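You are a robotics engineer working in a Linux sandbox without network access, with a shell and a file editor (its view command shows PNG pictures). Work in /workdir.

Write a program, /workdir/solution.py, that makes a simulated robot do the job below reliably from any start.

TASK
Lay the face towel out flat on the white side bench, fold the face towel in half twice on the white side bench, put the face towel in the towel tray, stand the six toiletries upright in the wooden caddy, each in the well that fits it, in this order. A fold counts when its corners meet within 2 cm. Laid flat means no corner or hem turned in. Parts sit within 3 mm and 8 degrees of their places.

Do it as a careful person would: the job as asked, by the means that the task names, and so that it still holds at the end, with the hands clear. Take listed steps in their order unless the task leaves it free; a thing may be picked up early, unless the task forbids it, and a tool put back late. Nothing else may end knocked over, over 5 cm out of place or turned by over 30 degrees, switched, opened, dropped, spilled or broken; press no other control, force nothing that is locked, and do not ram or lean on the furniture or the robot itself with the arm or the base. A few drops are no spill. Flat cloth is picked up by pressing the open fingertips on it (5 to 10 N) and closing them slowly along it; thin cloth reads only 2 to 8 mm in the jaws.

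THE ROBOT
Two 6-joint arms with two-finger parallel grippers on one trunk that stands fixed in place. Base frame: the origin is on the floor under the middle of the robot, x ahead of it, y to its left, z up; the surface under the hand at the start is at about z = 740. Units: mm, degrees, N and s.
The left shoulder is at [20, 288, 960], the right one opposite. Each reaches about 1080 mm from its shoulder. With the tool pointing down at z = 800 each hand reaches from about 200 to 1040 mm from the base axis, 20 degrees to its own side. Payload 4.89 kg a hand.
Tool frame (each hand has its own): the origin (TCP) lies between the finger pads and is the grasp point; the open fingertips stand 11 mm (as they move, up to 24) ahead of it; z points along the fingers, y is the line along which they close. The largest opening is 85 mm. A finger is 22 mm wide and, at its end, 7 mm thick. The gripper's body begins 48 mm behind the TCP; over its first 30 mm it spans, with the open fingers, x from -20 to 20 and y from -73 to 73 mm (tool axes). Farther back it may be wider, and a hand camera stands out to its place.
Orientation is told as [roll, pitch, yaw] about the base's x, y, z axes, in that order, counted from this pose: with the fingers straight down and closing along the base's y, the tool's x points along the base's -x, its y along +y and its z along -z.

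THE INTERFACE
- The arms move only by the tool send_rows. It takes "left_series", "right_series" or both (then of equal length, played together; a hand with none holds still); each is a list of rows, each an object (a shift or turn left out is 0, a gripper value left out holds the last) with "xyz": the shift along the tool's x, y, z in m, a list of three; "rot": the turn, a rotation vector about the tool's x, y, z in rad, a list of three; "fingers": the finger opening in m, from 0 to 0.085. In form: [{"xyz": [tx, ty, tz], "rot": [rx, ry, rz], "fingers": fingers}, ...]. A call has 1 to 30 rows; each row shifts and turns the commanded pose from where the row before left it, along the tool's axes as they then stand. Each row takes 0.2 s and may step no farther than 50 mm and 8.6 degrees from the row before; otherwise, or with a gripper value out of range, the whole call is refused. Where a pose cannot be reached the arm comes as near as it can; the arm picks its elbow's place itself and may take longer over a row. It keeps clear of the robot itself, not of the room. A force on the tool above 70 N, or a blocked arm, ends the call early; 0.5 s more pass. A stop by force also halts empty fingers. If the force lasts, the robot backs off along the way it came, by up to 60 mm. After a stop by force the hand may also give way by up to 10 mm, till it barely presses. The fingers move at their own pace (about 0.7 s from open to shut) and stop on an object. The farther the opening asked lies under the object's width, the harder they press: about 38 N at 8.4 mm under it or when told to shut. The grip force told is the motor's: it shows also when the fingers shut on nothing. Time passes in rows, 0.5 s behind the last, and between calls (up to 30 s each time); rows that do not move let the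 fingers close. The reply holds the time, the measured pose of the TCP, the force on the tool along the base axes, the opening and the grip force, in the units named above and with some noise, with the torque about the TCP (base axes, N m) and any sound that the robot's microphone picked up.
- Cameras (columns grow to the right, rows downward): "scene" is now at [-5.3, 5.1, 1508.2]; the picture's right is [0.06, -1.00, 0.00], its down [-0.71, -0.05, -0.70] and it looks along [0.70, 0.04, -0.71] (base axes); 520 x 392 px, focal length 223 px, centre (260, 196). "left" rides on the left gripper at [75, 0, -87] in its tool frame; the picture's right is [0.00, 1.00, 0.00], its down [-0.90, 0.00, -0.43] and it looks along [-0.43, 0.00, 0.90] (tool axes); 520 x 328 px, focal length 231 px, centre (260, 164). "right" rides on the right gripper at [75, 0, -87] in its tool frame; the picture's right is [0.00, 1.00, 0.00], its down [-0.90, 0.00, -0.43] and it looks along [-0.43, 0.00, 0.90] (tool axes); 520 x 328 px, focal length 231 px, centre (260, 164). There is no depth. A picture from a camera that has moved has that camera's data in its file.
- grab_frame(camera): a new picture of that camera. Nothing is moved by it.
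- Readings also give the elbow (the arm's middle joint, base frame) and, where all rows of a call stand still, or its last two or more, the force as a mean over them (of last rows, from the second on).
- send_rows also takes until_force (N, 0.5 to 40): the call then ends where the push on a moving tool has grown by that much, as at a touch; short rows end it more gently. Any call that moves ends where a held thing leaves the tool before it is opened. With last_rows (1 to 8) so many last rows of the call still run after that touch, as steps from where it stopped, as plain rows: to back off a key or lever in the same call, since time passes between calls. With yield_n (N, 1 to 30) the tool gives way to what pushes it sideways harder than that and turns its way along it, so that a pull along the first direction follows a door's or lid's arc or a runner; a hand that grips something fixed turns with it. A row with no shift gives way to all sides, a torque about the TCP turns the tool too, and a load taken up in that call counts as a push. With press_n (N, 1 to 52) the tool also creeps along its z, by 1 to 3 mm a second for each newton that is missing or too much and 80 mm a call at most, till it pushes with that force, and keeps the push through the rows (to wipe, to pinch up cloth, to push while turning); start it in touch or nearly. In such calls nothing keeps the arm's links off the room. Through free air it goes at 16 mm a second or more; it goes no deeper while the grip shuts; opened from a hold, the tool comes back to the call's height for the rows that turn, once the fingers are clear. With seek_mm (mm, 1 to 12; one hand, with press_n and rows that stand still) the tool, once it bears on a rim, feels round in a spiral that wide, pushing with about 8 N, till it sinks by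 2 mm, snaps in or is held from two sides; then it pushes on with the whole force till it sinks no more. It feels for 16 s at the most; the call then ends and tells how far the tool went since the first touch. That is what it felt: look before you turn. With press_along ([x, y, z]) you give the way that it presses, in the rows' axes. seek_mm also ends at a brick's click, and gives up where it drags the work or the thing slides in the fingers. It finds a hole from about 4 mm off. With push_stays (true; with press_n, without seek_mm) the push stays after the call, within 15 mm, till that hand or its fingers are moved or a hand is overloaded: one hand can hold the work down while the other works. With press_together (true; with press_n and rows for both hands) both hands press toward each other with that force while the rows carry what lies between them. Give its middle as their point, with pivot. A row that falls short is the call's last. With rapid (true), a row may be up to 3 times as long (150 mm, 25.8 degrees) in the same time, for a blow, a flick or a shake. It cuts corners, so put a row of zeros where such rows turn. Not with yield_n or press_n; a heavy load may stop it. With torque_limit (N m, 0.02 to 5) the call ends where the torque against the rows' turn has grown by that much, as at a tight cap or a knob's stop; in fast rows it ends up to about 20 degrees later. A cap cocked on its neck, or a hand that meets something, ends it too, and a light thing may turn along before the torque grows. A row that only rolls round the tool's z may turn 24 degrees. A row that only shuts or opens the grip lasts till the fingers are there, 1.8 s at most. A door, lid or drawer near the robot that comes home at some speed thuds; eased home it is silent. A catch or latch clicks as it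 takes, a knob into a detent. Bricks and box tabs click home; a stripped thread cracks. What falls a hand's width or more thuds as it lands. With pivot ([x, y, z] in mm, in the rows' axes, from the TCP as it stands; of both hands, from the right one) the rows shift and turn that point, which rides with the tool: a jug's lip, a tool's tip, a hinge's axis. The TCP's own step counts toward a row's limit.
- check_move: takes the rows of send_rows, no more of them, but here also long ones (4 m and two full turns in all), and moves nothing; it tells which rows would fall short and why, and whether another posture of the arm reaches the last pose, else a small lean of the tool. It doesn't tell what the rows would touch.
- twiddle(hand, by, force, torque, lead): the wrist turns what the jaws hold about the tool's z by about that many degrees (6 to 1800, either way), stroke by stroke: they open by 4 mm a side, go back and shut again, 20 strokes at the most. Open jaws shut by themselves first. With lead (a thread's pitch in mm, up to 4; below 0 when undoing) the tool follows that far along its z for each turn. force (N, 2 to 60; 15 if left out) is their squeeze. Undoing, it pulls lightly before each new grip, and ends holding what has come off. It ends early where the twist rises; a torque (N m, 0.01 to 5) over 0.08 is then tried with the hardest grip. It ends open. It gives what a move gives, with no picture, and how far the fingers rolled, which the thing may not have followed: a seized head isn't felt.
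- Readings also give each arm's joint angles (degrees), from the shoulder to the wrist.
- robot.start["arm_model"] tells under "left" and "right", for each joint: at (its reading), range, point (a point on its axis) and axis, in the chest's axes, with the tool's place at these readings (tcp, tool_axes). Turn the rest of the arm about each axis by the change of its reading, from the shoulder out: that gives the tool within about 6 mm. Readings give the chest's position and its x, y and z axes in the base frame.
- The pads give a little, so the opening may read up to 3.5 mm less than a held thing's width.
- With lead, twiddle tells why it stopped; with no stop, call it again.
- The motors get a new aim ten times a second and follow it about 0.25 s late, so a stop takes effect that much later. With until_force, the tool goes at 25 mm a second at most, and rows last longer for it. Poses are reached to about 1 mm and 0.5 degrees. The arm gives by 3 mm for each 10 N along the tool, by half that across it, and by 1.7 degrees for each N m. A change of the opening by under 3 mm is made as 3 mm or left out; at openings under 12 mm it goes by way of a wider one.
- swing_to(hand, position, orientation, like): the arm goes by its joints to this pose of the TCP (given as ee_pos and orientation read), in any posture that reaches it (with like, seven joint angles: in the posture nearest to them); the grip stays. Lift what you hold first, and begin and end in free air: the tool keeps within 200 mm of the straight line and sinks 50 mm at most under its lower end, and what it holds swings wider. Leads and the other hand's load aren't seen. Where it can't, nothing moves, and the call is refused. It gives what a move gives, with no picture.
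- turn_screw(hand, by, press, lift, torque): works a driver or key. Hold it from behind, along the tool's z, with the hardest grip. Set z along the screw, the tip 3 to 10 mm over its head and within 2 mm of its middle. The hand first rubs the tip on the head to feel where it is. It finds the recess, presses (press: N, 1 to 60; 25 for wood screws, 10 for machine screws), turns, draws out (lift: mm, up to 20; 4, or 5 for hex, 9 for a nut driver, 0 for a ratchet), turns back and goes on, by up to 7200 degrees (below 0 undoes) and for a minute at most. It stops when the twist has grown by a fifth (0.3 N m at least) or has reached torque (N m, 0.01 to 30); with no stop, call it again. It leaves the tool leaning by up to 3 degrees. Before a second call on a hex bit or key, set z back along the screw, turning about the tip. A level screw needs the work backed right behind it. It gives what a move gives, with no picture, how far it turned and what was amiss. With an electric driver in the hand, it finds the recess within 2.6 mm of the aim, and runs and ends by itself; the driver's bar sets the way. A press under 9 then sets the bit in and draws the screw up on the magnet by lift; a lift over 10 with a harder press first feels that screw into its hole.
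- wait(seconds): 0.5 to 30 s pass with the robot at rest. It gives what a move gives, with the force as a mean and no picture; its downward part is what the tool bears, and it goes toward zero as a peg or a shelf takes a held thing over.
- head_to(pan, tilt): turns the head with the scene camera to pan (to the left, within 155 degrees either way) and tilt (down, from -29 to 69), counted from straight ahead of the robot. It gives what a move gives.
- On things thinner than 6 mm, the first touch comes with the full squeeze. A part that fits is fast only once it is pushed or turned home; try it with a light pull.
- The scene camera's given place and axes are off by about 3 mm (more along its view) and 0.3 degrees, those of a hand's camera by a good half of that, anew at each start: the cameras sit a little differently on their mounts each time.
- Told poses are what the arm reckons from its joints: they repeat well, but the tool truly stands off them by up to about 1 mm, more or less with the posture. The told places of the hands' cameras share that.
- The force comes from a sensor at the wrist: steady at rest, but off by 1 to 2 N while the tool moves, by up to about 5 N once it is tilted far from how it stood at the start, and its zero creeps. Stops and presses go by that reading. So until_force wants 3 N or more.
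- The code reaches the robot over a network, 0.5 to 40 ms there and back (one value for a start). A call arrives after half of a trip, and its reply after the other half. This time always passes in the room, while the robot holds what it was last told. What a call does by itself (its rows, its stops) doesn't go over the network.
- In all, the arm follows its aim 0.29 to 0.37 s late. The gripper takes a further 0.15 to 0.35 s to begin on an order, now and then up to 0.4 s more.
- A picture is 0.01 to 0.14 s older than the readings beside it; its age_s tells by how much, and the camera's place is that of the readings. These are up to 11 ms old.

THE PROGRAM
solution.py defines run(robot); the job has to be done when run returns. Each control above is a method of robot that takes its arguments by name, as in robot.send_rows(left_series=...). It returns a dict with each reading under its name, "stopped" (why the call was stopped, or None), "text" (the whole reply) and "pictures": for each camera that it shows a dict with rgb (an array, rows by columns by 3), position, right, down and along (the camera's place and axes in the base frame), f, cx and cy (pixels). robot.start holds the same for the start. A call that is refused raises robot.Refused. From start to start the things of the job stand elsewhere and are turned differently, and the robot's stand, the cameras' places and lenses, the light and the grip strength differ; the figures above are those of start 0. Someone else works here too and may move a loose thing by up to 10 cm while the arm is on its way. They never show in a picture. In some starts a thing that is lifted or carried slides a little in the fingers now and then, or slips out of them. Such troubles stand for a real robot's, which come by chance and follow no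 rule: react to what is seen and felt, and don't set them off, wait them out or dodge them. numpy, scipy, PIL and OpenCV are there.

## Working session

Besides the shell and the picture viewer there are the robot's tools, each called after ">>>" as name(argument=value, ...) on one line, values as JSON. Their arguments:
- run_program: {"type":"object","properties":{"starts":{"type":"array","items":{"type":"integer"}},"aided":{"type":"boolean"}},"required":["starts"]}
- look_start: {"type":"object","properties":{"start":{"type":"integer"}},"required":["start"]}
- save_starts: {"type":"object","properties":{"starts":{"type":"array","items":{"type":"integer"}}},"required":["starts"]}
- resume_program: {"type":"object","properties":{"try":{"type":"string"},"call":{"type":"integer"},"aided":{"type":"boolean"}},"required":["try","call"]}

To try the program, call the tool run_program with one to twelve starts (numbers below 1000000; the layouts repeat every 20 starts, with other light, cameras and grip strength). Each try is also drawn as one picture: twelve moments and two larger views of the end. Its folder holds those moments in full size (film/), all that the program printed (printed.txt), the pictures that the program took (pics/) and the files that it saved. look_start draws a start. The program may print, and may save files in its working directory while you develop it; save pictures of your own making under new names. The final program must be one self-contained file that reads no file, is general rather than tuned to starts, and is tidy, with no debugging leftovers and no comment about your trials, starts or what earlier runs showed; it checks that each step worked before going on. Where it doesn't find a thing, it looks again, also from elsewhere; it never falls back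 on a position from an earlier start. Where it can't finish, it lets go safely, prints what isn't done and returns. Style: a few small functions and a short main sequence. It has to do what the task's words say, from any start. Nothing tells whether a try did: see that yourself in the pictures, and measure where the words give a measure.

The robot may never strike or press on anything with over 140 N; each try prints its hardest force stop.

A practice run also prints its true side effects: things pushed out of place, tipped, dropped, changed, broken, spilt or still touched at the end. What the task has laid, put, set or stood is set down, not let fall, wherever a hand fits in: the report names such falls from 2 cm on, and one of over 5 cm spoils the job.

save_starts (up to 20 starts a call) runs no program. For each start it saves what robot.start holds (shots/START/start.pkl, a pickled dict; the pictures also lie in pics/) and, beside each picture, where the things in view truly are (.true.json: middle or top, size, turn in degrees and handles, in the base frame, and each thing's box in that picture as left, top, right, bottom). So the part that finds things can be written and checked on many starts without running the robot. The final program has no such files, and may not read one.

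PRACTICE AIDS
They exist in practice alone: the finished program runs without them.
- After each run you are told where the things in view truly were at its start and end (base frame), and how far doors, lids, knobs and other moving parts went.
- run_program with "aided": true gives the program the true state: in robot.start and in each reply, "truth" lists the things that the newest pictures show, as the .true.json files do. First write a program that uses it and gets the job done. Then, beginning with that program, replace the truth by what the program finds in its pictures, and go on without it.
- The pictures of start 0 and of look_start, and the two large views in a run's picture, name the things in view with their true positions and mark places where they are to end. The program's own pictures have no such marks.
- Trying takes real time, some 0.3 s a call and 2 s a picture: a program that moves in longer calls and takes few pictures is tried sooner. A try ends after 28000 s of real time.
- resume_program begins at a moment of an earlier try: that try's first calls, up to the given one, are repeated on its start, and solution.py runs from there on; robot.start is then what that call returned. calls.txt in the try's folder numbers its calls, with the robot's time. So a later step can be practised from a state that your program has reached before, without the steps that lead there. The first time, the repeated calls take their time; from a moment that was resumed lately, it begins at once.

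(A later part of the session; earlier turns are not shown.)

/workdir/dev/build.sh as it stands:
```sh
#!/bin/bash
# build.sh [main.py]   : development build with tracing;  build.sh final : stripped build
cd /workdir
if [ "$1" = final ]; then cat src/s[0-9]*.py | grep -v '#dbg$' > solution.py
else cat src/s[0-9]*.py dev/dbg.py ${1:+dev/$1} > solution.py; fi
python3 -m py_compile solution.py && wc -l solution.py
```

```bash
cd /workdir; python3 dev/t7.py 0 '074_*' 2>&1 | cut -c1-220 | head -120; python3 dev/w14.py '074_*' | head -19
```

```text
338 0.72 0.99fla 0.5str 0.26sta 0.26sta 0.26sto 0.26sto
   front strip [321,154,322,156] 5.7 w 3.6,4.3 L[-4,4] R[-9,15]
   _left stack [158,158,164,156] 3.8 w 8.8 [[-4,4],[-2,3],[8,4]] spread 12
   round stack [158,158,157,160] 3.2 w  [[4,-5],[5,-2],[-2,1]] spread 8
   _tray stowed [158,152,157,160] 2.8 w 7.9 [[2,-4],[3,0],[-4,5]] spread 11
   home stowed [159,152,157,161] 2.9 w  [[1,-5],[2,-2],[-3,6]] spread 12
340 0.71 0.85 0.84 1.0fla 0.52str 0.26sta 0.26sta 0.26sto 0.26sto
   front strip [324,156,321,157] 3.1 w 5.7,6.5 L[-3,0] R[-4,5]
   _left stack [163,157,164,162] 3.4 w 10.6 [[-3,0],[1,7],[1,1]] spread 8
   round stack [161,160,161,165] 4.7 w  [[3,0],[1,-4],[3,4]] spread 8
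   _tray stowed [164,156,161,162] 3.8 w 10.3 [[1,0],[-1,-7],[1,3]] spread 10
   home stowed [163,157,162,164] 4.6 w  [[1,-1],[0,-7],[1,3]] spread 10
341 0.94 1.0fla 0.51str 0.26sta 0.26sta 0.26sto 0.26sto
   front strip [319,154,325,155] 5.0 w 6.5,4.4 L[-5,5] R[-4,8]
   _left stack [163,155,160,162] 3.0 w 6.8 [[-7,5],[-4,5],[0,1]] spread 9
   round stack [156,159,159,163] 3.3 w  [[6,-7],[6,-4],[6,2]] spread 9
   _tray stowed [160,157,163,161] 3.2 w 12.9 [[5,-6],[4,-6],[3,3]] spread 9
   home stowed [161,158,162,162] 3.3 w  [[5,-6],[5,-6],[3,3]] spread 9
342 0.85 1.0fla 0.52str 0.26sta 0.27sta 0.26sto 0.26sto
   front strip [320,159,311,159] 5.0 w 6.8,4.8 L[0,-8] R[4,7]
   _left stack [157,160,164,163] 5.8 w 7.3 [[0,-7],[11,7],[5,0]] spread 18
   round stack [163,159,155,165] 7.6 w  [[3,10],[-6,-3],[2,6]] spread 16
   _tray stowed [161,157,160,165] 8.6 w 10.8 [[0,4],[-8,-6],[3,4]] spread 15
   home stowed [161,159,159,165] 8.7 w  [[1,5],[-8,-5],[4,5]] spread 16
343 0.89 1.0fla 0.52str 0.26sta 0.26sta 0.26 0.23 0.58 0.47 0.83 1.0fla 0.51str 0.27sta 0.26sta 0.26sto 0.27sto
   front strip [323,155,324,159] 3.2 w 4.1,3.5 L[-4,4] R[-6,10]
   _left stack [160,157,163,158] 3.7 w 7.3 [[-6,3],[2,5],[0,0]] spread 8
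   round stack [162,158,155,164] 4.2 w  [[5,-5],[2,-3],[6,5]] spread 10
   _tray None [164,152,153,163] 3.1 w 8.9 [[0,-2],[-4,-2],[-3,10]] spread 12
   front strip [322,158,319,154] 4.0 w 5.9,5.9 L[2,0] R[-3,8]
   _left stack [159,157,164,163] 3.5 w 6.5 [[2,-1],[0,0],[2,-5]] spread 5
   round stack [161,161,156,165] 4.6 w  [[0,2],[3,1],[5,9]] spread 10
   _tray stowed [163,156,157,165] 6.3 w 10.8 [[-2,0],[1,-3],[4,9]] spread 12
   home stowed [164,158,157,166] 7.8 w  [[-2,1],[1,-3],[6,10]] spread 14
344 0.84 1.0fla 0.52str 0.27sta 0.26sta 0.26sto 0.26sto
   front strip [323,154,324,157] 2.7 w 4.4,6.3 L[-2,0] R[1,4]
   _left stack [160,162,165,162] 4.0 w 10.4 [[-5,0],[2,4],[-4,-6]] spread 12
   round stack [159,160,159,167] 5.3 w  [[5,0],[0,-1],[8,8]] spread 12
   _tray stowed [161,157,159,164] 5.1 w 11.1 [[2,-1],[-3,-3],[3,7]] spread 12
   home stowed [162,161,159,165] 5.5 w  [[2,-1],[-2,-3],[3,7]] spread 11
345 0.83 1.0fla 0.51str 0.26sta 0.26sta 0.26sto 0.27sto
   front strip [322,159,323,155] 5.5 w 6.8,4.6 L[5,5] R[-6,12]
   _left stack [165,156,163,165] 2.6 w 6.5 [[5,4],[2,7],[7,6]] spread 9
   round stack [160,161,164,164] 5.0 w  [[-3,-2],[3,-4],[1,0]] spread 6
   _tray stowed [160,158,165,160] 3.3 w 9.5 [[-5,-3],[0,-7],[-2,1]] spread 8
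   home stowed [160,159,166,164] 7.5 w  [[-4,-2],[0,-7],[0,1]] spread 8
346 0.69 1.0fla 0.52str 0.26sta 0.26sta 0.25sto 0.26sto
   front strip [322,153,327,158] 4.0 w 4.3,5.9 L[0,2] R[1,6]
   _left stack [162,160,166,163] 3.7 w 8.4 [[-3,2],[2,6],[-2,-2]] spread 9
   round stack [164,163,159,164] 5.6 w  [[3,-2],[0,-3],[6,6]] spread 11
   _tray stowed [163,158,157,163] 3.2 w 11.2 [[1,-6],[-2,-7],[0,-1]] spread 7
   home stowed [163,158,157,163] 2.8 w  [[3,-5],[0,-8],[1,-1]] spread 8
347 0.95 0.97 1.0fla 0.5str 0.25sta 0.26sta 0.25sto 0.25sto
   front strip [321,151,324,159] 5.5 w 5.2,4.9 L[-6,4] R[-6,9]
   _left stack [162,155,160,160] 4.1 w 12.1 [[-8,4],[-4,1],[-1,-1]] spread 9
   round stack [159,157,156,163] 2.5 w  [[7,-5],[6,1],[7,7]] spread 12
   _tray stowed [158,153,157,161] 2.6 w 10.8 [[3,-3],[3,2],[2,9]] spread 12
   home stowed [158,153,157,161] 2.1 w  [[4,-2],[2,3],[0,9]] spread 12
348 0.71 1.0fla 0.53 0.37 0.5 0.86 1.0fla 0.51str 0.26sta 0.26sta 0.26sto 0.26sto
   front None [321,157,333,156] 10.6 w 4.4,4.4 L[6,8] R[1,16]
   front strip [323,160,321,158] 3.2 w 3.9,3.1 L[-13,0] R[-9,8]
   _left stack [160,160,161,157] 3.8 w 10.4 [[-12,1],[-7,-1],[-2,-5]] spread 12
   round stack [161,156,159,160] 3.8 w  [[12,-3],[11,3],[8,10]] spread 14
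   _tray stowed [164,155,159,161] 3.4 w 10.9 [[8,-3],[4,-3],[1,7]] spread 12
   home stowed [164,155,158,161] 3.8 w  [[9,-2],[5,-3],[2,7]] spread 11
350 0.78 0.88 1.0fla 0.51str 0.26sta 0.26sta 0.26sto 0.26sto
   front strip [323,152,323,160] 2.9 w 6.0,6.0 L[-2,5] R[4,6]
   _left stack [160,164,167,163] 5.2 w 12.0 [[-4,5],[6,9],[-1,1]] spread 11
   round stack [161,163,158,165] 4.6 w  [[3,-5],[-5,-7],[3,1]] spread 11
   _tray stowed [164,159,158,163] 5.2 w 10.8 [[2,-6],[-5,-8],[2,0]] spread 11
   home stowed [163,161,160,163] 4.9 w  [[3,-5],[-4,-7],[2,1]] spread 10
357 0.72 1.0fla 0.51str 0.27sta 0.26sta 0.27sto 0.27sto
   front strip [323,158,320,158] 3.4 w 5.2,8.8 L[-12,-2] R[-4,10]
   _left stack [165,160,167,158] 4.7 w 8.0 [[-12,-1],[-6,6],[-9,-6]] spread 12
   round stack [163,156,163,167] 7.3 w  [[12,-3],[8,-6],[15,6]] spread 16
   _tray stowed [166,156,164,162] 5.5 w 9.2 [[11,-2],[6,-10],[9,3]] spread 13
   home stowed [165,156,164,163] 6.2 w  [[10,3],[9,-6],[7,6]] spread 12
074 338 [[-4,4],[-2,3],[8,4]]12 [[-4,5],[-5,1],[2,-1]]8 [[-2,4],[-3,0],[5,-5]]11 12
074 340 [[-3,0],[1,7],[1,1]]8 [[-3,0],[-1,4],[-3,-4]]8 [[-1,0],[1,7],[-1,-3]]10 10
074 341 [[-7,5],[-4,5],[0,1]]9 [[-7,6],[-6,3],[-6,-3]]9 [[-5,6],[-4,6],[-3,-3]]9 9
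074 342 [[0,-7],[11,7],[5,0]]18 [[-2,-10],[6,3],[-2,-6]]16 [[0,-4],[8,6],[-3,-4]]15 16
074 343 [[2,-1],[0,0],[2,-5]]5 [[0,-2],[-3,-1],[-4,-9]]10 [[2,0],[-1,3],[-4,-9]]12 14
074 344 [[-5,1],[2,4],[-5,-6]]12 [[-5,0],[0,1],[-7,-9]]12 [[-2,1],[3,3],[-2,-7]]12 11
074 345 [[5,4],[2,7],[7,6]]9 [[3,2],[-3,4],[-1,0]]6 [[5,4],[-1,7],[2,-1]]8 8
074 346 [[-3,2],[2,6],[-2,-2]]9 [[-3,2],[0,3],[-5,-6]]11 [[-1,6],[2,7],[0,1]]7 8
074 347 [[-8,4],[-4,1],[-1,-1]]9 [[-8,4],[-6,-2],[-6,-8]]12 [[-3,3],[-3,-2],[-1,-9]]12 12
074 348 [[-12,2],[-7,-1],[-2,-5]]12 [[-12,2],[-11,-4],[-7,-11]]14 [[-8,2],[-4,3],[0,-7]]12 11
074 350 [[-4,5],[6,9],[-1,1]]11 [[-3,5],[4,7],[-3,-1]]11 [[-2,6],[4,8],[-2,0]]11 10
074 357 [[-12,0],[-5,7],[-10,-5]]12 [[-12,2],[-8,5],[-15,-7]]16 [[-11,1],[-7,10],[-9,-4]]13 12
0 [-4.2  1.5  0.2  4.6  0.2 -0.9] [4.9 3.2 4.9 3.  4.7 3.6]
1 [-4.8  1.3 -2.8  2.2 -4.8 -5.4] [4.2 4.1 4.7 3.  4.  3.4]
2 [-2.5  2.3 -0.4  4.7 -1.5 -4.2] [4.1 2.8 4.  3.4 3.1 3.2]
3 [-2.8  2.  -0.7  4.7 -2.  -4.4] [3.8 3.  3.8 3.2 3.1 3.3]
d 1 [-0.5 -0.2 -3.  -2.4 -5.  -4.5] [1.1 1.3 1.1 0.9 1.7 1.5]
d 2 [2.2 1.  2.4 2.6 3.3 1.1] [1.  2.2 1.4 2.1 2.4 2.7]
d 3 [-0.3 -0.3 -0.3 -0.  -0.5 -0.2] [0.5 0.6 0.5 0.7 0.7 0.6]
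```

```bash
cd /workdir; rm -rf src_074; cp -r src src_074; dev/build.sh final; grep -n -i "trace\|truth\|dbg\|keep(\|open(" solution.py; python3 -m pyflakes solution.py 2>&1 | head; awk 'length>120' solution.py
```

```text
1557 solution.py
python3.13: No module named pyflakes
```

>>> run_program(starts=[400,401,402,403,404,405,406,407,408,409,410,411])

```text
start 400: the program ran to its end; ended at 654 s after 406 calls; force stops 0; side effects: none; picture: runs/075_start400/film.png
truly, at the start (base frame, mm): face towel middle [755.0, 33.0, 764.0], its own corners [[835.0, 60.0, 752.0], [758.0, 10.0, 743.0], [824.0, 15.0, 755.0], [662.0, 151.0, 743.0]], 22% lying open; towel tray top [813.0, 336.0, 744.0], turned -90.0 degrees; wooden caddy middle [914.0, -157.0, 751.0], turned 141.0 degrees; toner bottle middle [694.0, -362.0, 782.0], turned 114.0 degrees; face oil bottle middle [873.0, -344.0, 777.0], turned 35.0 degrees; mask brush middle [637.0, -190.0, 779.0], turned -2.0 degrees; mask jar middle [715.0, -221.0, 758.0], turned -31.0 degrees; wrapped face soap middle [619.0, -365.0, 759.0], turned 55.0 degrees; balm stick middle [609.0, -255.0, 767.0], turned 39.0 degrees; pink pyjama shorts middle [671.0, -566.0, 781.0], its own corners (two of the hem, then the upper outer ends) [[627.0, -551.0, 745.0], [635.0, -662.0, 746.0], [748.0, -666.0, 745.0], [771.0, -537.0, 747.0]], the middle of its top edge [699.0, -632.0, 745.0], 17% lying open; washing basket middle [675.0, -586.0, 780.0], turned -90.0 degrees; towel tray middle [813.0, 336.0, 751.0], turned -90.0 degrees
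truly, at the end (base frame, mm): face towel middle [812.0, 337.0, 756.0], its own corners [[876.0, 253.0, 747.0], [874.0, 260.0, 767.0], [878.0, 250.0, 758.0], [880.0, 250.0, 752.0]], 26% lying open; white side bench top [797.0, 40.0, 740.0], turned 90.0 degrees; towel tray top [812.0, 336.0, 744.0], turned -90.0 degrees; wooden caddy middle [914.0, -157.0, 751.0], turned 141.0 degrees; toner bottle middle [948.0, -224.0, 791.0], turned -156.0 degrees; face oil bottle middle [896.0, -182.0, 786.0], turned -38.0 degrees; mask brush middle [843.0, -141.0, 788.0], turned -2.0 degrees; mask jar middle [978.0, -175.0, 767.0], turned -5.0 degrees; wrapped face soap middle [926.0, -133.0, 768.0], turned -39.0 degrees; balm stick middle [874.0, -92.0, 776.0], turned 25.0 degrees; pink pyjama shorts middle [671.0, -566.0, 781.0], its own corners (two of the hem, then the upper outer ends) [[627.0, -551.0, 745.0], [635.0, -662.0, 746.0], [748.0, -666.0, 745.0], [771.0, -537.0, 747.0]], the middle of its top edge [699.0, -632.0, 745.0], 17% lying open; washing basket middle [675.0, -586.0, 780.0], turned -90.0 degrees
truly, parts that move: light switch rocker turns from -7 (shut) to 7 (open) degrees: 7 at the start, 7 to 7 on the way, 7 at the end; brown carton left wall turns from 90 (shut) to 0 (open) degrees: 2 at the start, 2 to 2 on the way, 2 at the end; brown carton left bottom flap turns from 90 (shut) to 0 (open) degrees: 0 at the start, 0 to 0 on the way, 0 at the end; brown carton front bottom flap turns from 90 (shut) to 0 (open) degrees: 0 at the start, 0 to 0 on the way, 0 at the end

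start 401: the program ran to its end; ended at 542 s after 326 calls; force stops 0; side effects: none; picture: runs/075_start401/film.png
truly, at the start (base frame, mm): face towel middle [647.0, -55.0, 763.0], its own corners [[729.0, 26.0, 744.0], [657.0, -91.0, 743.0], [708.0, -101.0, 743.0], [542.0, 57.0, 744.0]], 24% lying open; towel tray top [763.0, 239.0, 744.0], turned -86.0 degrees; wooden caddy middle [826.0, -278.0, 751.0], turned -109.0 degrees; toner bottle middle [567.0, -400.0, 782.0], turned -86.0 degrees; face oil bottle middle [489.0, -520.0, 777.0], turned 83.0 degrees; mask brush middle [531.0, -474.0, 779.0], turned 2.0 degrees; mask jar middle [691.0, -459.0, 758.0], turned -110.0 degrees; wrapped face soap middle [611.0, -318.0, 759.0], turned -40.0 degrees; balm stick middle [578.0, -456.0, 767.0], turned 165.0 degrees; pink pyjama shorts middle [571.0, -666.0, 781.0], its own corners (two of the hem, then the upper outer ends) [[527.0, -651.0, 745.0], [535.0, -762.0, 746.0], [648.0, -766.0, 745.0], [671.0, -637.0, 747.0]], the middle of its top edge [600.0, -732.0, 745.0], 17% lying open; washing basket middle [575.0, -686.0, 780.0], turned -90.0 degrees; towel tray middle [763.0, 239.0, 751.0], turned -86.0 degrees
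truly, at the end (base frame, mm): face towel middle [762.0, 245.0, 757.0], its own corners [[841.0, 171.0, 755.0], [831.0, 159.0, 758.0], [834.0, 171.0, 769.0], [832.0, 173.0, 747.0]], 27% lying open; white side bench top [698.0, -60.0, 740.0], turned 90.0 degrees; towel tray top [761.0, 239.0, 744.0], turned -86.0 degrees; wooden caddy middle [826.0, -278.0, 751.0], turned -109.0 degrees; toner bottle middle [877.0, -223.0, 791.0], turned -131.0 degrees; face oil bottle middle [857.0, -285.0, 786.0], turned 161.0 degrees; mask brush middle [833.0, -350.0, 788.0], turned 17.0 degrees; mask jar middle [821.0, -210.0, 767.0], turned -110.0 degrees; wrapped face soap middle [799.0, -275.0, 768.0], turned 71.0 degrees; balm stick middle [777.0, -338.0, 776.0], turned 165.0 degrees; pink pyjama shorts middle [571.0, -666.0, 781.0], its own corners (two of the hem, then the upper outer ends) [[527.0, -651.0, 745.0], [535.0, -762.0, 746.0], [648.0, -766.0, 745.0], [671.0, -637.0, 747.0]], the middle of its top edge [600.0, -732.0, 745.0], 17% lying open; washing basket middle [575.0, -686.0, 780.0], turned -90.0 degrees
truly, parts that move: door lever turns from 0 (shut) to 40 (open) degrees: -0 at the start, -0 to -0 on the way, -0 at the end; brown carton left top flap turns from 90 (shut) to 0 (open) degrees: 0 at the start, 0 to 0 on the way, 0 at the end; brown carton left bottom flap turns from 90 (shut) to 0 (open) degrees: 0 at the start, 0 to 0 on the way, 0 at the end; brown carton front bottom flap turns from 90 (shut) to 0 (open) degrees: 0 at the start, 0 to 0 on the way, 0 at the end

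start 402: the program ran to its end; ended at 612 s after 368 calls; force stops 0; side effects: none; picture: runs/075_start402/film.png
truly, at the start (base frame, mm): face towel middle [673.0, 178.0, 763.0], its own corners [[779.0, 213.0, 745.0], [672.0, 140.0, 742.0], [728.0, 100.0, 743.0], [589.0, 313.0, 743.0]], 25% lying open; white side bench top [748.0, 140.0, 740.0], turned 90.0 degrees; towel tray top [778.0, 455.0, 744.0], turned -93.0 degrees; wooden caddy middle [822.0, -114.0, 751.0], turned -1.0 degrees; toner bottle middle [638.0, -86.0, 782.0], turned 65.0 degrees; face oil bottle middle [556.0, -306.0, 777.0], turned 68.0 degrees; mask brush middle [609.0, -277.0, 779.0], turned -56.0 degrees; mask jar middle [659.0, -193.0, 758.0], turned -21.0 degrees; wrapped face soap middle [884.0, -232.0, 759.0], turned -162.0 degrees; balm stick middle [538.0, -173.0, 767.0], turned 66.0 degrees; towel tray middle [778.0, 455.0, 751.0], turned -93.0 degrees; light switch rocker middle [986.0, 450.0, 1143.0], turned to 7.0 degrees (shut -7.0, open 7.0); pink pyjama shorts middle [621.0, -466.0, 781.0], its own corners (two of the hem, then the upper outer ends) [[577.0, -451.0, 745.0], [585.0, -562.0, 746.0], [698.0, -566.0, 745.0], [720.0, -437.0, 747.0]], the middle of its top edge [649.0, -532.0, 745.0], 17% lying open
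truly, at the end (base frame, mm): face towel middle [772.0, 456.0, 756.0], its own corners [[820.0, 361.0, 747.0], [825.0, 360.0, 753.0], [820.0, 358.0, 762.0], [816.0, 374.0, 766.0]], 26% lying open; white side bench top [748.0, 140.0, 740.0], turned 90.0 degrees; towel tray top [778.0, 456.0, 744.0], turned -93.0 degrees; wooden caddy middle [822.0, -114.0, 751.0], turned -1.0 degrees; toner bottle middle [754.0, -82.0, 791.0], turned 20.0 degrees; face oil bottle middle [820.0, -83.0, 786.0], turned 179.0 degrees; mask brush middle [889.0, -84.0, 788.0], turned 162.0 degrees; mask jar middle [760.0, -140.0, 767.0], turned -21.0 degrees; wrapped face soap middle [828.0, -142.0, 768.0], turned 179.0 degrees; balm stick middle [893.0, -142.0, 776.0], turned 65.0 degrees; pink pyjama shorts middle [621.0, -466.0, 781.0], its own corners (two of the hem, then the upper outer ends) [[577.0, -451.0, 745.0], [585.0, -562.0, 746.0], [698.0, -566.0, 745.0], [720.0, -437.0, 747.0]], the middle of its top edge [649.0, -532.0, 745.0], 17% lying open; washing basket middle [625.0, -486.0, 780.0], turned -90.0 degrees; towel tray middle [778.0, 456.0, 751.0], turned -93.0 degrees
truly, parts that move: light switch rocker turns from -7 (shut) to 7 (open) degrees: 7 at the start, 7 to 7 on the way, 7 at the end; door lever turns from 0 (shut) to 40 (open) degrees: -0 at the start, -0 to -0 on the way, -0 at the end; brown carton left wall turns from 90 (shut) to 0 (open) degrees: 2 at the start, 2 to 2 on the way, 2 at the end; brown carton left bottom flap turns from 90 (shut) to 0 (open) degrees: 0 at the start, 0 to 0 on the way, 0 at the end; brown carton left top flap turns from 90 (shut) to 0 (open) degrees: 0 at the start, 0 to 0 on the way, 0 at the end

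start 403: the program ran to its end; ended at 546 s after 329 calls; force stops 0; side effects: none; picture: runs/075_start403/film.png
truly, at the start (base frame, mm): face towel middle [696.0, 48.0, 763.0], its own corners [[782.0, 131.0, 745.0], [707.0, 14.0, 744.0], [763.0, 14.0, 758.0], [584.0, 152.0, 743.0]], 24% lying open; towel tray top [715.0, 317.0, 744.0], turned -93.0 degrees; wooden caddy middle [845.0, -333.0, 751.0], turned 69.0 degrees; toner bottle middle [554.0, -411.0, 782.0], turned 21.0 degrees; face oil bottle middle [548.0, -347.0, 777.0], turned -160.0 degrees; mask brush middle [714.0, -237.0, 779.0], turned -75.0 degrees; mask jar middle [673.0, -420.0, 758.0], turned 98.0 degrees; wrapped face soap middle [665.0, -162.0, 759.0], turned 151.0 degrees; balm stick middle [576.0, -176.0, 767.0], turned 95.0 degrees; towel tray middle [715.0, 317.0, 751.0], turned -93.0 degrees; pink pyjama shorts middle [621.0, -566.0, 781.0], its own corners (two of the hem, then the upper outer ends) [[577.0, -551.0, 745.0], [585.0, -662.0, 746.0], [698.0, -666.0, 745.0], [721.0, -537.0, 747.0]], the middle of its top edge [649.0, -632.0, 745.0], 17% lying open; washing basket middle [625.0, -586.0, 780.0], turned -90.0 degrees
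truly, at the end (base frame, mm): face towel middle [721.0, 318.0, 756.0], its own corners [[782.0, 229.0, 766.0], [782.0, 227.0, 755.0], [784.0, 237.0, 747.0], [781.0, 237.0, 771.0]], 26% lying open; white side bench top [747.0, 40.0, 740.0], turned 90.0 degrees; towel tray top [716.0, 318.0, 744.0], turned -93.0 degrees; wooden caddy middle [845.0, -333.0, 751.0], turned 69.0 degrees; toner bottle middle [792.0, -386.0, 791.0], turned 61.0 degrees; face oil bottle middle [816.0, -323.0, 786.0], turned -111.0 degrees; mask brush middle [840.0, -260.0, 788.0], turned -45.0 degrees; mask jar middle [848.0, -400.0, 767.0], turned 129.0 degrees; wrapped face soap middle [872.0, -337.0, 768.0], turned -111.0 degrees; balm stick middle [896.0, -275.0, 776.0], turned 125.0 degrees; pink pyjama shorts middle [621.0, -566.0, 781.0], its own corners (two of the hem, then the upper outer ends) [[577.0, -551.0, 745.0], [585.0, -662.0, 746.0], [698.0, -666.0, 745.0], [721.0, -537.0, 747.0]], the middle of its top edge [649.0, -632.0, 745.0], 17% lying open; washing basket middle [625.0, -586.0, 780.0], turned -90.0 degrees; towel tray middle [716.0, 318.0, 751.0], turned -93.0 degrees
truly, parts that move: door lever turns from 0 (shut) to 40 (open) degrees: -0 at the start, -0 to -0 on the way, -0 at the end; brown carton left wall turns from 90 (shut) to 0 (open) degrees: 2 at the start, 2 to 2 on the way, 2 at the end; brown carton left bottom flap turns from 90 (shut) to 0 (open) degrees: 0 at the start, 0 to 0 on the way, 0 at the end; brown carton front bottom flap turns from 90 (shut) to 0 (open) degrees: 0 at the start, 0 to 0 on the way, 0 at the end

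start 404: the program ran to its end; ended at 518 s after 310 calls; force stops 0; side effects: none; picture: runs/075_start404/film.png
truly, at the start (base frame, mm): face towel middle [739.0, -6.0, 763.0], its own corners [[849.0, 35.0, 745.0], [737.0, -40.0, 744.0], [785.0, -70.0, 751.0], [670.0, 133.0, 743.0]], 23% lying open; towel tray top [831.0, 294.0, 744.0], turned -89.0 degrees; wooden caddy middle [852.0, -219.0, 751.0], turned 82.0 degrees; toner bottle middle [737.0, -368.0, 782.0], turned -167.0 degrees; face oil bottle middle [600.0, -412.0, 777.0], turned 85.0 degrees; mask brush middle [716.0, -302.0, 779.0], turned -171.0 degrees; mask jar middle [551.0, -208.0, 758.0], turned 18.0 degrees; wrapped face soap middle [854.0, -399.0, 759.0], turned 85.0 degrees; balm stick middle [663.0, -462.0, 767.0], turned 125.0 degrees; pink pyjama shorts middle [621.0, -616.0, 781.0], its own corners (two of the hem, then the upper outer ends) [[577.0, -601.0, 745.0], [585.0, -712.0, 746.0], [698.0, -716.0, 745.0], [720.0, -587.0, 747.0]], the middle of its top edge [649.0, -682.0, 745.0], 17% lying open; towel tray middle [831.0, 294.0, 751.0], turned -89.0 degrees; washing basket middle [625.0, -636.0, 780.0], turned -90.0 degrees
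truly, at the end (base frame, mm): face towel middle [831.0, 295.0, 756.0], its own corners [[896.0, 209.0, 764.0], [903.0, 211.0, 757.0], [899.0, 218.0, 747.0], [894.0, 218.0, 768.0]], 27% lying open; white side bench top [748.0, -10.0, 740.0], turned 90.0 degrees; towel tray top [831.0, 296.0, 744.0], turned -88.0 degrees; wooden caddy middle [852.0, -219.0, 751.0], turned 82.0 degrees; toner bottle middle [812.0, -282.0, 791.0], turned -137.0 degrees; face oil bottle middle [821.0, -217.0, 786.0], turned 81.0 degrees; mask brush middle [831.0, -149.0, 788.0], turned -96.0 degrees; mask jar middle [870.0, -284.0, 767.0], turned 17.0 degrees; wrapped face soap middle [880.0, -217.0, 768.0], turned 81.0 degrees; balm stick middle [890.0, -152.0, 776.0], turned -115.0 degrees; pink pyjama shorts middle [621.0, -616.0, 781.0], its own corners (two of the hem, then the upper outer ends) [[577.0, -601.0, 745.0], [585.0, -712.0, 746.0], [698.0, -716.0, 745.0], [720.0, -587.0, 747.0]], the middle of its top edge [649.0, -682.0, 745.0], 17% lying open; washing basket middle [625.0, -636.0, 780.0], turned -90.0 degrees
truly, parts that move: brown carton left wall turns from 90 (shut) to 0 (open) degrees: 2 at the start, 2 to 2 on the way, 2 at the end; brown carton left bottom flap turns from 90 (shut) to 0 (open) degrees: 0 at the start, 0 to 0 on the way, 0 at the end

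start 405: the program ran to its end; ended at 508 s after 308 calls; force stops 0; side effects: none; picture: runs/075_start405/film.png
truly, at the start (base frame, mm): face towel middle [722.0, 146.0, 764.0], its own corners [[765.0, 256.0, 743.0], [738.0, 124.0, 742.0], [797.0, 161.0, 753.0], [582.0, 192.0, 743.0]], 23% lying open; white side bench top [797.0, 90.0, 740.0], turned 90.0 degrees; towel tray top [852.0, 427.0, 744.0], turned -95.0 degrees; wooden caddy middle [861.0, -177.0, 751.0], turned 47.0 degrees; toner bottle middle [629.0, -190.0, 782.0], turned 90.0 degrees; face oil bottle middle [668.0, -247.0, 777.0], turned -163.0 degrees; mask brush middle [893.0, -328.0, 779.0], turned 154.0 degrees; mask jar middle [729.0, -344.0, 758.0], turned 43.0 degrees; wrapped face soap middle [604.0, -323.0, 759.0], turned 164.0 degrees; balm stick middle [618.0, -380.0, 767.0], turned 48.0 degrees; pink pyjama shorts middle [671.0, -516.0, 781.0], its own corners (two of the hem, then the upper outer ends) [[627.0, -501.0, 745.0], [635.0, -612.0, 746.0], [748.0, -616.0, 745.0], [770.0, -487.0, 747.0]], the middle of its top edge [699.0, -582.0, 745.0], 17% lying open; washing basket middle [675.0, -536.0, 780.0], turned -90.0 degrees
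truly, at the end (base frame, mm): face towel middle [856.0, 429.0, 756.0], its own corners [[918.0, 345.0, 753.0], [922.0, 341.0, 761.0], [924.0, 349.0, 767.0], [923.0, 344.0, 747.0]], 26% lying open; white side bench top [797.0, 90.0, 740.0], turned 90.0 degrees; towel tray top [854.0, 426.0, 744.0], turned -95.0 degrees; wooden caddy middle [861.0, -177.0, 751.0], turned 47.0 degrees; toner bottle middle [793.0, -206.0, 791.0], turned 90.0 degrees; face oil bottle middle [837.0, -159.0, 786.0], turned -133.0 degrees; mask brush middle [883.0, -108.0, 788.0], turned 170.0 degrees; mask jar middle [839.0, -241.0, 767.0], turned 43.0 degrees; wrapped face soap middle [885.0, -191.0, 768.0], turned -133.0 degrees; balm stick middle [929.0, -143.0, 776.0], turned 154.0 degrees; pink pyjama shorts middle [671.0, -516.0, 781.0], its own corners (two of the hem, then the upper outer ends) [[627.0, -501.0, 745.0], [635.0, -612.0, 746.0], [748.0, -616.0, 745.0], [770.0, -487.0, 747.0]], the middle of its top edge [699.0, -582.0, 745.0], 17% lying open; washing basket middle [675.0, -536.0, 780.0], turned -90.0 degrees
truly, parts that move: door lever turns from 0 (shut) to 40 (open) degrees: -0 at the start, -0 to -0 on the way, -0 at the end; brown carton left top flap turns from 90 (shut) to 0 (open) degrees: 0 at the start, 0 to 0 on the way, 0 at the end; brown carton left wall turns from 90 (shut) to 0 (open) degrees: 2 at the start, 2 to 2 on the way, 2 at the end; brown carton left bottom flap turns from 90 (shut) to 0 (open) degrees: 0 at the start, 0 to 0 on the way, 0 at the end; brown carton front bottom flap turns from 90 (shut) to 0 (open) degrees: 0 at the start, 0 to 0 on the way, 0 at the end

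start 406: the program ran to its end; ended at 512 s after 320 calls; force stops 0; side effects: none; picture: runs/075_start406/film.png
truly, at the start (base frame, mm): face towel middle [741.0, 49.0, 762.0], its own corners [[815.0, 141.0, 744.0], [754.0, 17.0, 744.0], [810.0, 16.0, 756.0], [623.0, 145.0, 743.0]], 24% lying open; towel tray top [723.0, 373.0, 744.0], turned -78.0 degrees; wooden caddy middle [846.0, -322.0, 751.0], turned 32.0 degrees; toner bottle middle [593.0, -219.0, 782.0], turned -35.0 degrees; face oil bottle middle [672.0, -270.0, 777.0], turned -100.0 degrees; mask brush middle [537.0, -233.0, 779.0], turned -1.0 degrees; mask jar middle [526.0, -304.0, 758.0], turned -22.0 degrees; wrapped face soap middle [602.0, -315.0, 759.0], turned 36.0 degrees; balm stick middle [658.0, -377.0, 767.0], turned 2.0 degrees; pink pyjama shorts middle [621.0, -566.0, 781.0], its own corners (two of the hem, then the upper outer ends) [[577.0, -551.0, 745.0], [585.0, -662.0, 746.0], [698.0, -666.0, 745.0], [721.0, -537.0, 747.0]], the middle of its top edge [649.0, -632.0, 745.0], 17% lying open; washing basket middle [625.0, -586.0, 780.0], turned -90.0 degrees; towel tray middle [723.0, 373.0, 751.0], turned -78.0 degrees
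truly, at the end (base frame, mm): face towel middle [725.0, 376.0, 756.0], its own corners [[803.0, 301.0, 759.0], [809.0, 309.0, 756.0], [805.0, 311.0, 747.0], [806.0, 313.0, 771.0]], 26% lying open; white side bench top [747.0, 40.0, 740.0], turned 90.0 degrees; towel tray top [724.0, 373.0, 744.0], turned -78.0 degrees; wooden caddy middle [846.0, -322.0, 751.0], turned 32.0 degrees; toner bottle middle [773.0, -332.0, 791.0], turned -50.0 degrees; face oil bottle middle [828.0, -297.0, 786.0], turned -58.0 degrees; mask brush middle [886.0, -261.0, 788.0], turned -2.0 degrees; mask jar middle [809.0, -377.0, 767.0], turned -52.0 degrees; wrapped face soap middle [866.0, -342.0, 768.0], turned 32.0 degrees; balm stick middle [922.0, -307.0, 776.0], turned 3.0 degrees; pink pyjama shorts middle [621.0, -566.0, 781.0], its own corners (two of the hem, then the upper outer ends) [[577.0, -551.0, 745.0], [585.0, -662.0, 746.0], [698.0, -666.0, 745.0], [721.0, -537.0, 747.0]], the middle of its top edge [649.0, -632.0, 745.0], 17% lying open; washing basket middle [625.0, -586.0, 780.0], turned -90.0 degrees; towel tray middle [724.0, 373.0, 751.0], turned -78.0 degrees

start 407: the program ran to its end; ended at 516 s after 317 calls; force stops 0; side effects: none; picture: runs/075_start407/film.png
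truly, at the start (base frame, mm): face towel middle [678.0, -12.0, 766.0], its own corners [[757.0, 77.0, 743.0], [684.0, -37.0, 743.0], [747.0, -10.0, 773.0], [566.0, 74.0, 743.0]], 25% lying open; white side bench top [698.0, -60.0, 740.0], turned 90.0 degrees; towel tray top [670.0, 278.0, 744.0], turned -78.0 degrees; wooden caddy middle [762.0, -312.0, 751.0], turned 165.0 degrees; toner bottle middle [579.0, -326.0, 782.0], turned -68.0 degrees; face oil bottle middle [499.0, -507.0, 777.0], turned -144.0 degrees; mask brush middle [832.0, -506.0, 779.0], turned -12.0 degrees; mask jar middle [582.0, -499.0, 758.0], turned -124.0 degrees; wrapped face soap middle [492.0, -271.0, 759.0], turned 135.0 degrees; balm stick middle [572.0, -396.0, 767.0], turned 121.0 degrees; towel tray middle [670.0, 278.0, 751.0], turned -78.0 degrees; pink pyjama shorts middle [571.0, -666.0, 781.0], its own corners (two of the hem, then the upper outer ends) [[527.0, -651.0, 745.0], [535.0, -762.0, 746.0], [648.0, -766.0, 745.0], [671.0, -637.0, 747.0]], the middle of its top edge [600.0, -732.0, 745.0], 17% lying open; washing basket middle [575.0, -686.0, 780.0], turned -90.0 degrees
truly, at the end (base frame, mm): face towel middle [670.0, 279.0, 756.0], its own corners [[751.0, 207.0, 761.0], [752.0, 206.0, 753.0], [751.0, 213.0, 747.0], [745.0, 216.0, 766.0]], 26% lying open; white side bench top [698.0, -60.0, 740.0], turned 90.0 degrees; towel tray top [669.0, 281.0, 744.0], turned -78.0 degrees; wooden caddy middle [762.0, -312.0, 751.0], turned 165.0 degrees; toner bottle middle [821.0, -358.0, 791.0], turned -128.0 degrees; face oil bottle middle [757.0, -343.0, 786.0], turned -104.0 degrees; mask brush middle [691.0, -325.0, 788.0], turned 63.0 degrees; mask jar middle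 [829.0, -302.0, 767.0], turned -124.0 degrees; wrapped face soap middle [763.0, -284.0, 768.0], turned 165.0 degrees; balm stick middle [700.0, -269.0, 776.0], turned 76.0 degrees; pink pyjama shorts middle [571.0, -666.0, 781.0], its own corners (two of the hem, then the upper outer ends) [[527.0, -651.0, 745.0], [535.0, -762.0, 746.0], [648.0, -766.0, 745.0], [671.0, -637.0, 747.0]], the middle of its top edge [600.0, -732.0, 745.0], 17% lying open; washing basket middle [575.0, -686.0, 780.0], turned -90.0 degrees; towel tray middle [669.0, 281.0, 751.0], turned -78.0 degrees
truly, parts that move: brown carton left top flap turns from 90 (shut) to 0 (open) degrees: 0 at the start, 0 to 0 on the way, 0 at the end; brown carton left wall turns from 90 (shut) to 0 (open) degrees: 2 at the start, 2 to 2 on the way, 2 at the end; brown carton left bottom flap turns from 90 (shut) to 0 (open) degrees: 0 at the start, 0 to 0 on the way, 0 at the end

start 408: the program ran to its end; ended at 519 s after 313 calls; force stops 0; side effects: none; picture: runs/075_start408/film.png
truly, at the start (base frame, mm): face towel middle [775.0, 135.0, 766.0], its own corners [[825.0, 199.0, 778.0], [783.0, 115.0, 743.0], [836.0, 153.0, 764.0], [658.0, 213.0, 744.0]], 23% lying open; white side bench top [798.0, 90.0, 740.0], turned 90.0 degrees; towel tray top [718.0, 363.0, 744.0], turned -86.0 degrees; wooden caddy middle [902.0, -191.0, 751.0], turned 33.0 degrees; toner bottle middle [655.0, -235.0, 782.0], turned 24.0 degrees; face oil bottle middle [752.0, -140.0, 777.0], turned 67.0 degrees; mask brush middle [595.0, -255.0, 779.0], turned -64.0 degrees; mask jar middle [658.0, -133.0, 758.0], turned -148.0 degrees; wrapped face soap middle [729.0, -235.0,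 759.0], turned -87.0 degrees; balm stick middle [588.0, -201.0, 767.0], turned 93.0 degrees; towel tray middle [718.0, 363.0, 751.0], turned -86.0 degrees
truly, at the end (base frame, mm): face towel middle [719.0, 363.0, 756.0], its own corners [[790.0, 278.0, 757.0], [786.0, 291.0, 766.0], [785.0, 283.0, 747.0], [793.0, 282.0, 753.0]], 25% lying open; white side bench top [798.0, 90.0, 740.0], turned 90.0 degrees; towel tray top [717.0, 362.0, 744.0], turned -86.0 degrees; wooden caddy middle [902.0, -191.0, 751.0], turned 33.0 degrees; toner bottle middle [828.0, -202.0, 791.0], turned 10.0 degrees; face oil bottle middle [883.0, -166.0, 786.0], turned 123.0 degrees; mask brush middle [940.0, -129.0, 788.0], turned -64.0 degrees; mask jar middle [866.0, -247.0, 767.0], turned -147.0 degrees; wrapped face soap middle [922.0, -210.0, 768.0], turned 33.0 degrees; balm stick middle [977.0, -174.0, 776.0], turned 123.0 degrees; pink pyjama shorts middle [671.0, -516.0, 781.0], its own corners (two of the hem, then the upper outer ends) [[627.0, -501.0, 745.0], [635.0, -612.0, 746.0], [748.0, -616.0, 745.0], [770.0, -487.0, 747.0]], the middle of its top edge [699.0, -582.0, 745.0], 17% lying open; washing basket middle [675.0, -536.0, 780.0], turned -90.0 degrees; towel tray middle [717.0, 362.0, 751.0], turned -86.0 degrees
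truly, parts that move: brown carton left wall turns from 90 (shut) to 0 (open) degrees: 2 at the start, 2 to 2 on the way, 2 at the end; brown carton left top flap turns from 90 (shut) to 0 (open) degrees: 0 at the start, 0 to 0 on the way, 0 at the end

start 409: the program ran to its end; ended at 514 s after 316 calls; force stops 0; side effects: none; picture: runs/075_start409/film.png
truly, at the start (base frame, mm): face towel middle [692.0, -17.0, 762.0], its own corners [[791.0, 45.0, 746.0], [694.0, -43.0, 743.0], [760.0, -49.0, 743.0], [599.0, 102.0, 743.0]], 24% lying open; white side bench top [747.0, 40.0, 740.0], turned 90.0 degrees; towel tray top [663.0, 314.0, 744.0], turned -90.0 degrees; wooden caddy middle [896.0, -308.0, 751.0], turned 117.0 degrees; toner bottle middle [618.0, -180.0, 782.0], turned -67.0 degrees; face oil bottle middle [652.0, -275.0, 777.0], turned -135.0 degrees; mask brush middle [586.0, -403.0, 779.0], turned 77.0 degrees; mask jar middle [583.0, -313.0, 758.0], turned 26.0 degrees; wrapped face soap middle [726.0, -381.0, 759.0], turned 16.0 degrees; balm stick middle [748.0, -222.0, 767.0], turned -11.0 degrees; towel tray middle [663.0, 314.0, 751.0], turned -90.0 degrees; pink pyjama shorts middle [621.0, -566.0, 781.0], its own corners (two of the hem, then the upper outer ends) [[577.0, -551.0, 745.0], [585.0, -662.0, 746.0], [698.0, -666.0, 745.0], [720.0, -537.0, 747.0]], the middle of its top edge [649.0, -632.0, 745.0], 17% lying open; washing basket middle [625.0, -586.0, 780.0], turned -90.0 degrees
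truly, at the end (base frame, mm): face towel middle [667.0, 318.0, 756.0], its own corners [[731.0, 232.0, 760.0], [738.0, 238.0, 756.0], [738.0, 243.0, 747.0], [737.0, 241.0, 769.0]], 27% lying open; white side bench top [747.0, 40.0, 740.0], turned 90.0 degrees; towel tray top [665.0, 314.0, 744.0], turned -90.0 degrees; wooden caddy middle [896.0, -308.0, 751.0], turned 117.0 degrees; toner bottle middle [899.0, -382.0, 791.0], turned -171.0 degrees; face oil bottle middle [870.0, -324.0, 786.0], turned -154.0 degrees; mask brush middle [839.0, -262.0, 788.0], turned -133.0 degrees; mask jar middle [948.0, -351.0, 767.0], turned 25.0 degrees; wrapped face soap middle [917.0, -290.0, 768.0], turned -63.0 degrees; balm stick middle [888.0, -232.0, 776.0], turned -27.0 degrees; pink pyjama shorts middle [621.0, -566.0, 781.0], its own corners (two of the hem, then the upper outer ends) [[577.0, -551.0, 745.0], [585.0, -662.0, 746.0], [698.0, -666.0, 745.0], [720.0, -537.0, 747.0]], the middle of its top edge [649.0, -632.0, 745.0], 17% lying open; washing basket middle [625.0, -586.0, 780.0], turned -90.0 degrees; towel tray middle [665.0, 314.0, 751.0], turned -90.0 degrees
truly, parts that move: light switch rocker turns from -7 (shut) to 7 (open) degrees: 7 at the start, 7 to 7 on the way, 7 at the end; brown carton left wall turns from 90 (shut) to 0 (open) degrees: 2 at the start, 2 to 2 on the way, 2 at the end; brown carton left bottom flap turns from 90 (shut) to 0 (open) degrees: 0 at the start, 0 to 0 on the way, 0 at the end; brown carton front bottom flap turns from 90 (shut) to 0 (open) degrees: 0 at the start, 0 to 0 on the way, 0 at the end

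start 410: the program ran to its end; ended at 520 s after 315 calls; force stops 0; side effects: none; picture: runs/075_start410/film.png
truly, at the start (base frame, mm): face towel middle [755.0, -46.0, 762.0], its own corners [[835.0, 39.0, 744.0], [767.0, -82.0, 743.0], [831.0, -65.0, 751.0], [647.0, 58.0, 743.0]], 24% lying open; white side bench top [848.0, -60.0, 740.0], turned 90.0 degrees; towel tray top [842.0, 270.0, 744.0], turned -88.0 degrees; wooden caddy middle [968.0, -467.0, 751.0], turned 4.0 degrees; toner bottle middle [734.0, -399.0, 782.0], turned -139.0 degrees; face oil bottle middle [786.0, -501.0, 777.0], turned -141.0 degrees; mask brush middle [792.0, -250.0, 779.0], turned 4.0 degrees; mask jar middle [998.0, -251.0, 758.0], turned -150.0 degrees; wrapped face soap middle [650.0, -478.0, 759.0], turned 25.0 degrees; balm stick middle [721.0, -255.0, 767.0], turned 110.0 degrees; towel tray middle [842.0, 270.0, 751.0], turned -88.0 degrees; pink pyjama shorts middle [721.0, -666.0, 781.0], its own corners (two of the hem, then the upper outer ends) [[677.0, -651.0, 745.0], [685.0, -762.0, 746.0], [798.0, -766.0, 745.0], [821.0, -637.0, 747.0]], the middle of its top edge [750.0, -732.0, 745.0], 17% lying open; washing basket middle [725.0, -686.0, 780.0], turned -90.0 degrees
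truly, at the end (base frame, mm): face towel middle [839.0, 269.0, 756.0], its own corners [[906.0, 185.0, 759.0], [912.0, 190.0, 753.0], [911.0, 192.0, 747.0], [911.0, 195.0, 768.0]], 27% lying open; white side bench top [848.0, -60.0, 740.0], turned 90.0 degrees; towel tray top [840.0, 269.0, 744.0], turned -88.0 degrees; wooden caddy middle [968.0, -467.0, 751.0], turned 4.0 degrees; toner bottle middle [898.0, -441.0, 791.0], turned 177.0 degrees; face oil bottle middle [964.0, -436.0, 786.0], turned -86.0 degrees; mask brush middle [1032.0, -433.0, 788.0], turned 8.0 degrees; mask jar middle [909.0, -498.0, 767.0], turned -150.0 degrees; wrapped face soap middle [976.0, -493.0, 768.0], turned 4.0 degrees; balm stick middle [1041.0, -489.0, 776.0], turned 111.0 degrees; pink pyjama shorts middle [721.0, -666.0, 781.0], its own corners (two of the hem, then the upper outer ends) [[677.0, -651.0, 745.0], [685.0, -762.0, 746.0], [798.0, -766.0, 745.0], [821.0, -637.0, 747.0]], the middle of its top edge [750.0, -732.0, 745.0], 17% lying open; washing basket middle [725.0, -686.0, 780.0], turned -90.0 degrees
truly, parts that move: light switch rocker turns from -7 (shut) to 7 (open) degrees: 7 at the start, 7 to 7 on the way, 7 at the end; brown carton left wall turns from 90 (shut) to 0 (open) degrees: 2 at the start, 2 to 2 on the way, 2 at the end; brown carton left bottom flap turns from 90 (shut) to 0 (open) degrees: 0 at the start, 0 to 0 on the way, 0 at the end; brown carton front bottom flap turns from 90 (shut) to 0 (open) degrees: 0 at the start, 0 to 0 on the way, 0 at the end

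start 411: the program ran to its end; ended at 551 s after 328 calls; force stops 0; side effects: none; picture: runs/075_start411/film.png
truly, at the start (base frame, mm): face towel middle [734.0, 58.0, 762.0], its own corners [[822.0, 133.0, 745.0], [743.0, 24.0, 744.0], [796.0, 15.0, 752.0], [632.0, 170.0, 743.0]], 24% lying open; white side bench top [748.0, -10.0, 740.0], turned 90.0 degrees; towel tray top [727.0, 327.0, 744.0], turned -80.0 degrees; wooden caddy middle [870.0, -234.0, 751.0], turned -125.0 degrees; toner bottle middle [601.0, -328.0, 782.0], turned -152.0 degrees; face oil bottle middle [555.0, -250.0, 777.0], turned 180.0 degrees; mask brush middle [650.0, -476.0, 779.0], turned -81.0 degrees; mask jar middle [763.0, -441.0, 758.0], turned -153.0 degrees; wrapped face soap middle [713.0, -276.0, 759.0], turned 115.0 degrees; balm stick middle [704.0, -214.0, 767.0], turned 77.0 degrees; towel tray middle [727.0, 327.0, 751.0], turned -80.0 degrees; pink pyjama shorts middle [621.0, -616.0, 781.0], its own corners (two of the hem, then the upper outer ends) [[577.0, -601.0, 745.0], [585.0, -712.0, 746.0], [698.0, -716.0, 745.0], [720.0, -587.0, 747.0]], the middle of its top edge [649.0, -682.0, 745.0], 17% lying open; light switch rocker middle [986.0, 300.0, 1143.0], turned to 7.0 degrees (shut -7.0, open 7.0)
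truly, at the end (base frame, mm): face towel middle [725.0, 334.0, 757.0], its own corners [[813.0, 273.0, 752.0], [808.0, 256.0, 758.0], [804.0, 269.0, 766.0], [800.0, 273.0, 747.0]], 27% lying open; white side bench top [748.0, -10.0, 740.0], turned 90.0 degrees; towel tray top [726.0, 329.0, 744.0], turned -80.0 degrees; wooden caddy middle [870.0, -234.0, 751.0], turned -125.0 degrees; toner bottle middle [935.0, -197.0, 791.0], turned -137.0 degrees; face oil bottle middle [897.0, -250.0, 786.0], turned 145.0 degrees; mask brush middle [857.0, -305.0, 788.0], turned 98.0 degrees; mask jar middle [884.0, -168.0, 767.0], turned -152.0 degrees; wrapped face soap middle [844.0, -223.0, 768.0], turned -125.0 degrees; balm stick middle [807.0, -278.0, 776.0], turned 92.0 degrees; pink pyjama shorts middle [621.0, -616.0, 781.0], its own corners (two of the hem, then the upper outer ends) [[577.0, -601.0, 745.0], [585.0, -712.0, 746.0], [698.0, -716.0, 745.0], [720.0, -587.0, 747.0]], the middle of its top edge [649.0, -682.0, 745.0], 17% lying open; washing basket middle [625.0, -636.0, 780.0], turned -90.0 degrees; towel tray middle [726.0, 329.0, 751.0], turned -80.0 degrees
truly, parts that move: light switch rocker turns from -7 (shut) to 7 (open) degrees: 7 at the start, 7 to 7 on the way, 7 at the end; brown carton left wall turns from 90 (shut) to 0 (open) degrees: 2 at the start, 2 to 2 on the way, 2 at the end; brown carton left bottom flap turns from 90 (shut) to 0 (open) degrees: 0 at the start, 0 to 0 on the way, 0 at the end; brown carton front bottom flap turns from 90 (shut) to 0 (open) degrees: 0 at the start, 0 to 0 on the way, 0 at the end
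```

```bash
cd /workdir; ls runs | tail -12; for d in runs/075_*; do echo "$d: [$(cat $d/printed.txt 2>/dev/null | head -3)]"; done; ls runs/075_start400 runs/075_start400/film; cat > /tmp/j.py <<'EOF'
import numpy as np, itertools
# end truth of run 075: towel corners, caddy (x,y,yaw), toner, oil, brush, jar, soap, balm (x,y,z,yaw)
R={
400:([[876,253],[874,260],[878,250],[880,250]],(914,-157,141),[(948,-224,791,0),(896,-182,786,-38),(843,-141,788,0),(978,-175,767,0),(926,-133,768,-39),(874,-92,776,0)]),
401:([[841,171],[831,159],[834,171],[832,173]],(826,-278,-109),[(877,-223,791,0),(857,-285,786,161),(833,-350,788,0),(821,-210,767,0),(799,-275,768,71),(777,-338,776,0)]),
402:([[820,361],[825,360],[820,358],[816,374]],(822,-114,-1),[(754,-82,791,0),(820,-83,786,179),(889,-84,788,0),(760,-140,767,0),(828,-142,768,179),(893,-142,776,0)]),
403:([[782,229],[782,227],[784,237],[781,237]],(845,-333,69),[(792,-386,791,0),(816,-323,786,-111),(840,-260,788,0),(848,-400,767,0),(872,-337,768,-111),(896,-275,776,0)]),
404:([[896,209],[903,211],[899,218],[894,218]],(852,-219,82),[(812,-282,791,0),(821,-217,786,81),(831,-149,788,0),(870,-284,767,0),(880,-217,768,81),(890,-152,776,0)]),
405:([[918,345],[922,341],[924,349],[923,344]],(861,-177,47),[(793,-206,791,0),(837,-159,786,-133),(883,-108,788,0),(839,-241,767,0),(885,-191,768,-133),(929,-143,776,0)]),
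406:([[803,301],[809,309],[805,311],[806,313]],(846,-322,32),[(773,-332,791,0),(828,-297,786,-58),(886,-261,788,0),(809,-377,767,0),(866,-342,768,32),(922,-307,776,0)]),
407:([[751,207],[752,206],[751,213],[745,216]],(762,-312,165),[(821,-358,791,0),(757,-343,786,-104),(691,-325,788,0),(829,-302,767,0),(763,-284,768,165),(700,-269,776,0)]),
408:([[790,278],[786,291],[785,283],[793,282]],(902,-191,33),[(828,-202,791,0),(883,-166,786,123),(940,-129,788,0),(866,-247,767,0),(922,-210,768,33),(977,-174,776,0)]),
409:([[731,232],[738,238],[738,243],[737,241]],(896,-308,117),[(899,-382,791,0),(870,-324,786,-154),(839,-262,788,0),(948,-351,767,0),(917,-290,768,-63),(888,-232,776,0)]),
410:([[906,185],[912,190],[911,192],[911,195]],(968,-467,4),[(898,-441,791,0),(964,-436,786,-86),(1032,-433,788,0),(909,-498,767,0),(976,-493,768,4),(1041,-489,776,0)]),
411:([[813,273],[808,256],[804,269],[800,273]],(870,-234,-125),[(935,-197,791,0),(897,-250,786,145),(857,-305,788,0),(884,-168,767,0),(844,-223,768,-125),(807,-278,776,0)]),
}
W=[(-68,31),(-2,31),(66,31),(-62,-27),(6,-27),(72,-27)]
for s,(C,(x,y,a),T) in R.items():
    C=np.array(C,float); sp=max(np.linalg.norm(p-q) for p,q in itertools.combinations(C,2))
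    c,n=np.cos(np.radians(a)),np.sin(np.radians(a))
    e=[np.hypot(x+c*u-n*v-t[0],y+n*u+c*v-t[1]) for (u,v),t in zip(W,T)]
    print(s,'corner spread %.1f'%sp,'worst well offset %.1f'%max(e),'twist oil %d soap %d'%((T[1][3]-a+45)%90-45,(T[4][3]-a+90)%180-90))
EOF
python3 /tmp/j.py
```

```text
075_start400
075_start401
075_start402
075_start403
075_start404
075_start405
075_start406
075_start407
075_start408
075_start409
075_start410
075_start411
runs/075_start400: []
runs/075_start401: []
runs/075_start402: []
runs/075_start403: []
runs/075_start404: []
runs/075_start405: []
runs/075_start406: []
runs/075_start407: []
runs/075_start408: []
runs/075_start409: []
runs/075_start410: []
runs/075_start411: []
runs/075_start400:
calls.txt
film
film.png
pics
printed.txt
solution.py

runs/075_start400/film:
00_0s.png
01_24s.png
02_49s.png
03_90s.png
04_118s.png
05_156s.png
06_197s.png
07_254s.png
08_320s.png
09_451s.png
10_555s.png
11_654s.png
400 corner spread 11.7 worst well offset 1.7 twist oil 1 soap 0
401 corner spread 15.6 worst well offset 1.6 twist oil 0 soap 0
402 corner spread 16.6 worst well offset 1.0 twist oil 0 soap 0
403 corner spread 10.2 worst well offset 1.0 twist oil 0 soap 0
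404 corner spread 11.4 worst well offset 1.4 twist oil -1 soap -1
405 corner spread 8.2 worst well offset 1.7 twist oil 0 soap 0
406 corner spread 12.4 worst well offset 1.5 twist oil 0 soap 0
407 corner spread 12.2 worst well offset 2.0 twist oil 1 soap 0
408 corner spread 13.6 worst well offset 1.4 twist oil 0 soap 0
409 corner spread 13.0 worst well offset 1.4 twist oil -1 soap 0
410 corner spread 11.2 worst well offset 1.6 twist oil 0 soap 0
411 corner spread 18.8 worst well offset 1.1 twist oil 0 soap 0
```

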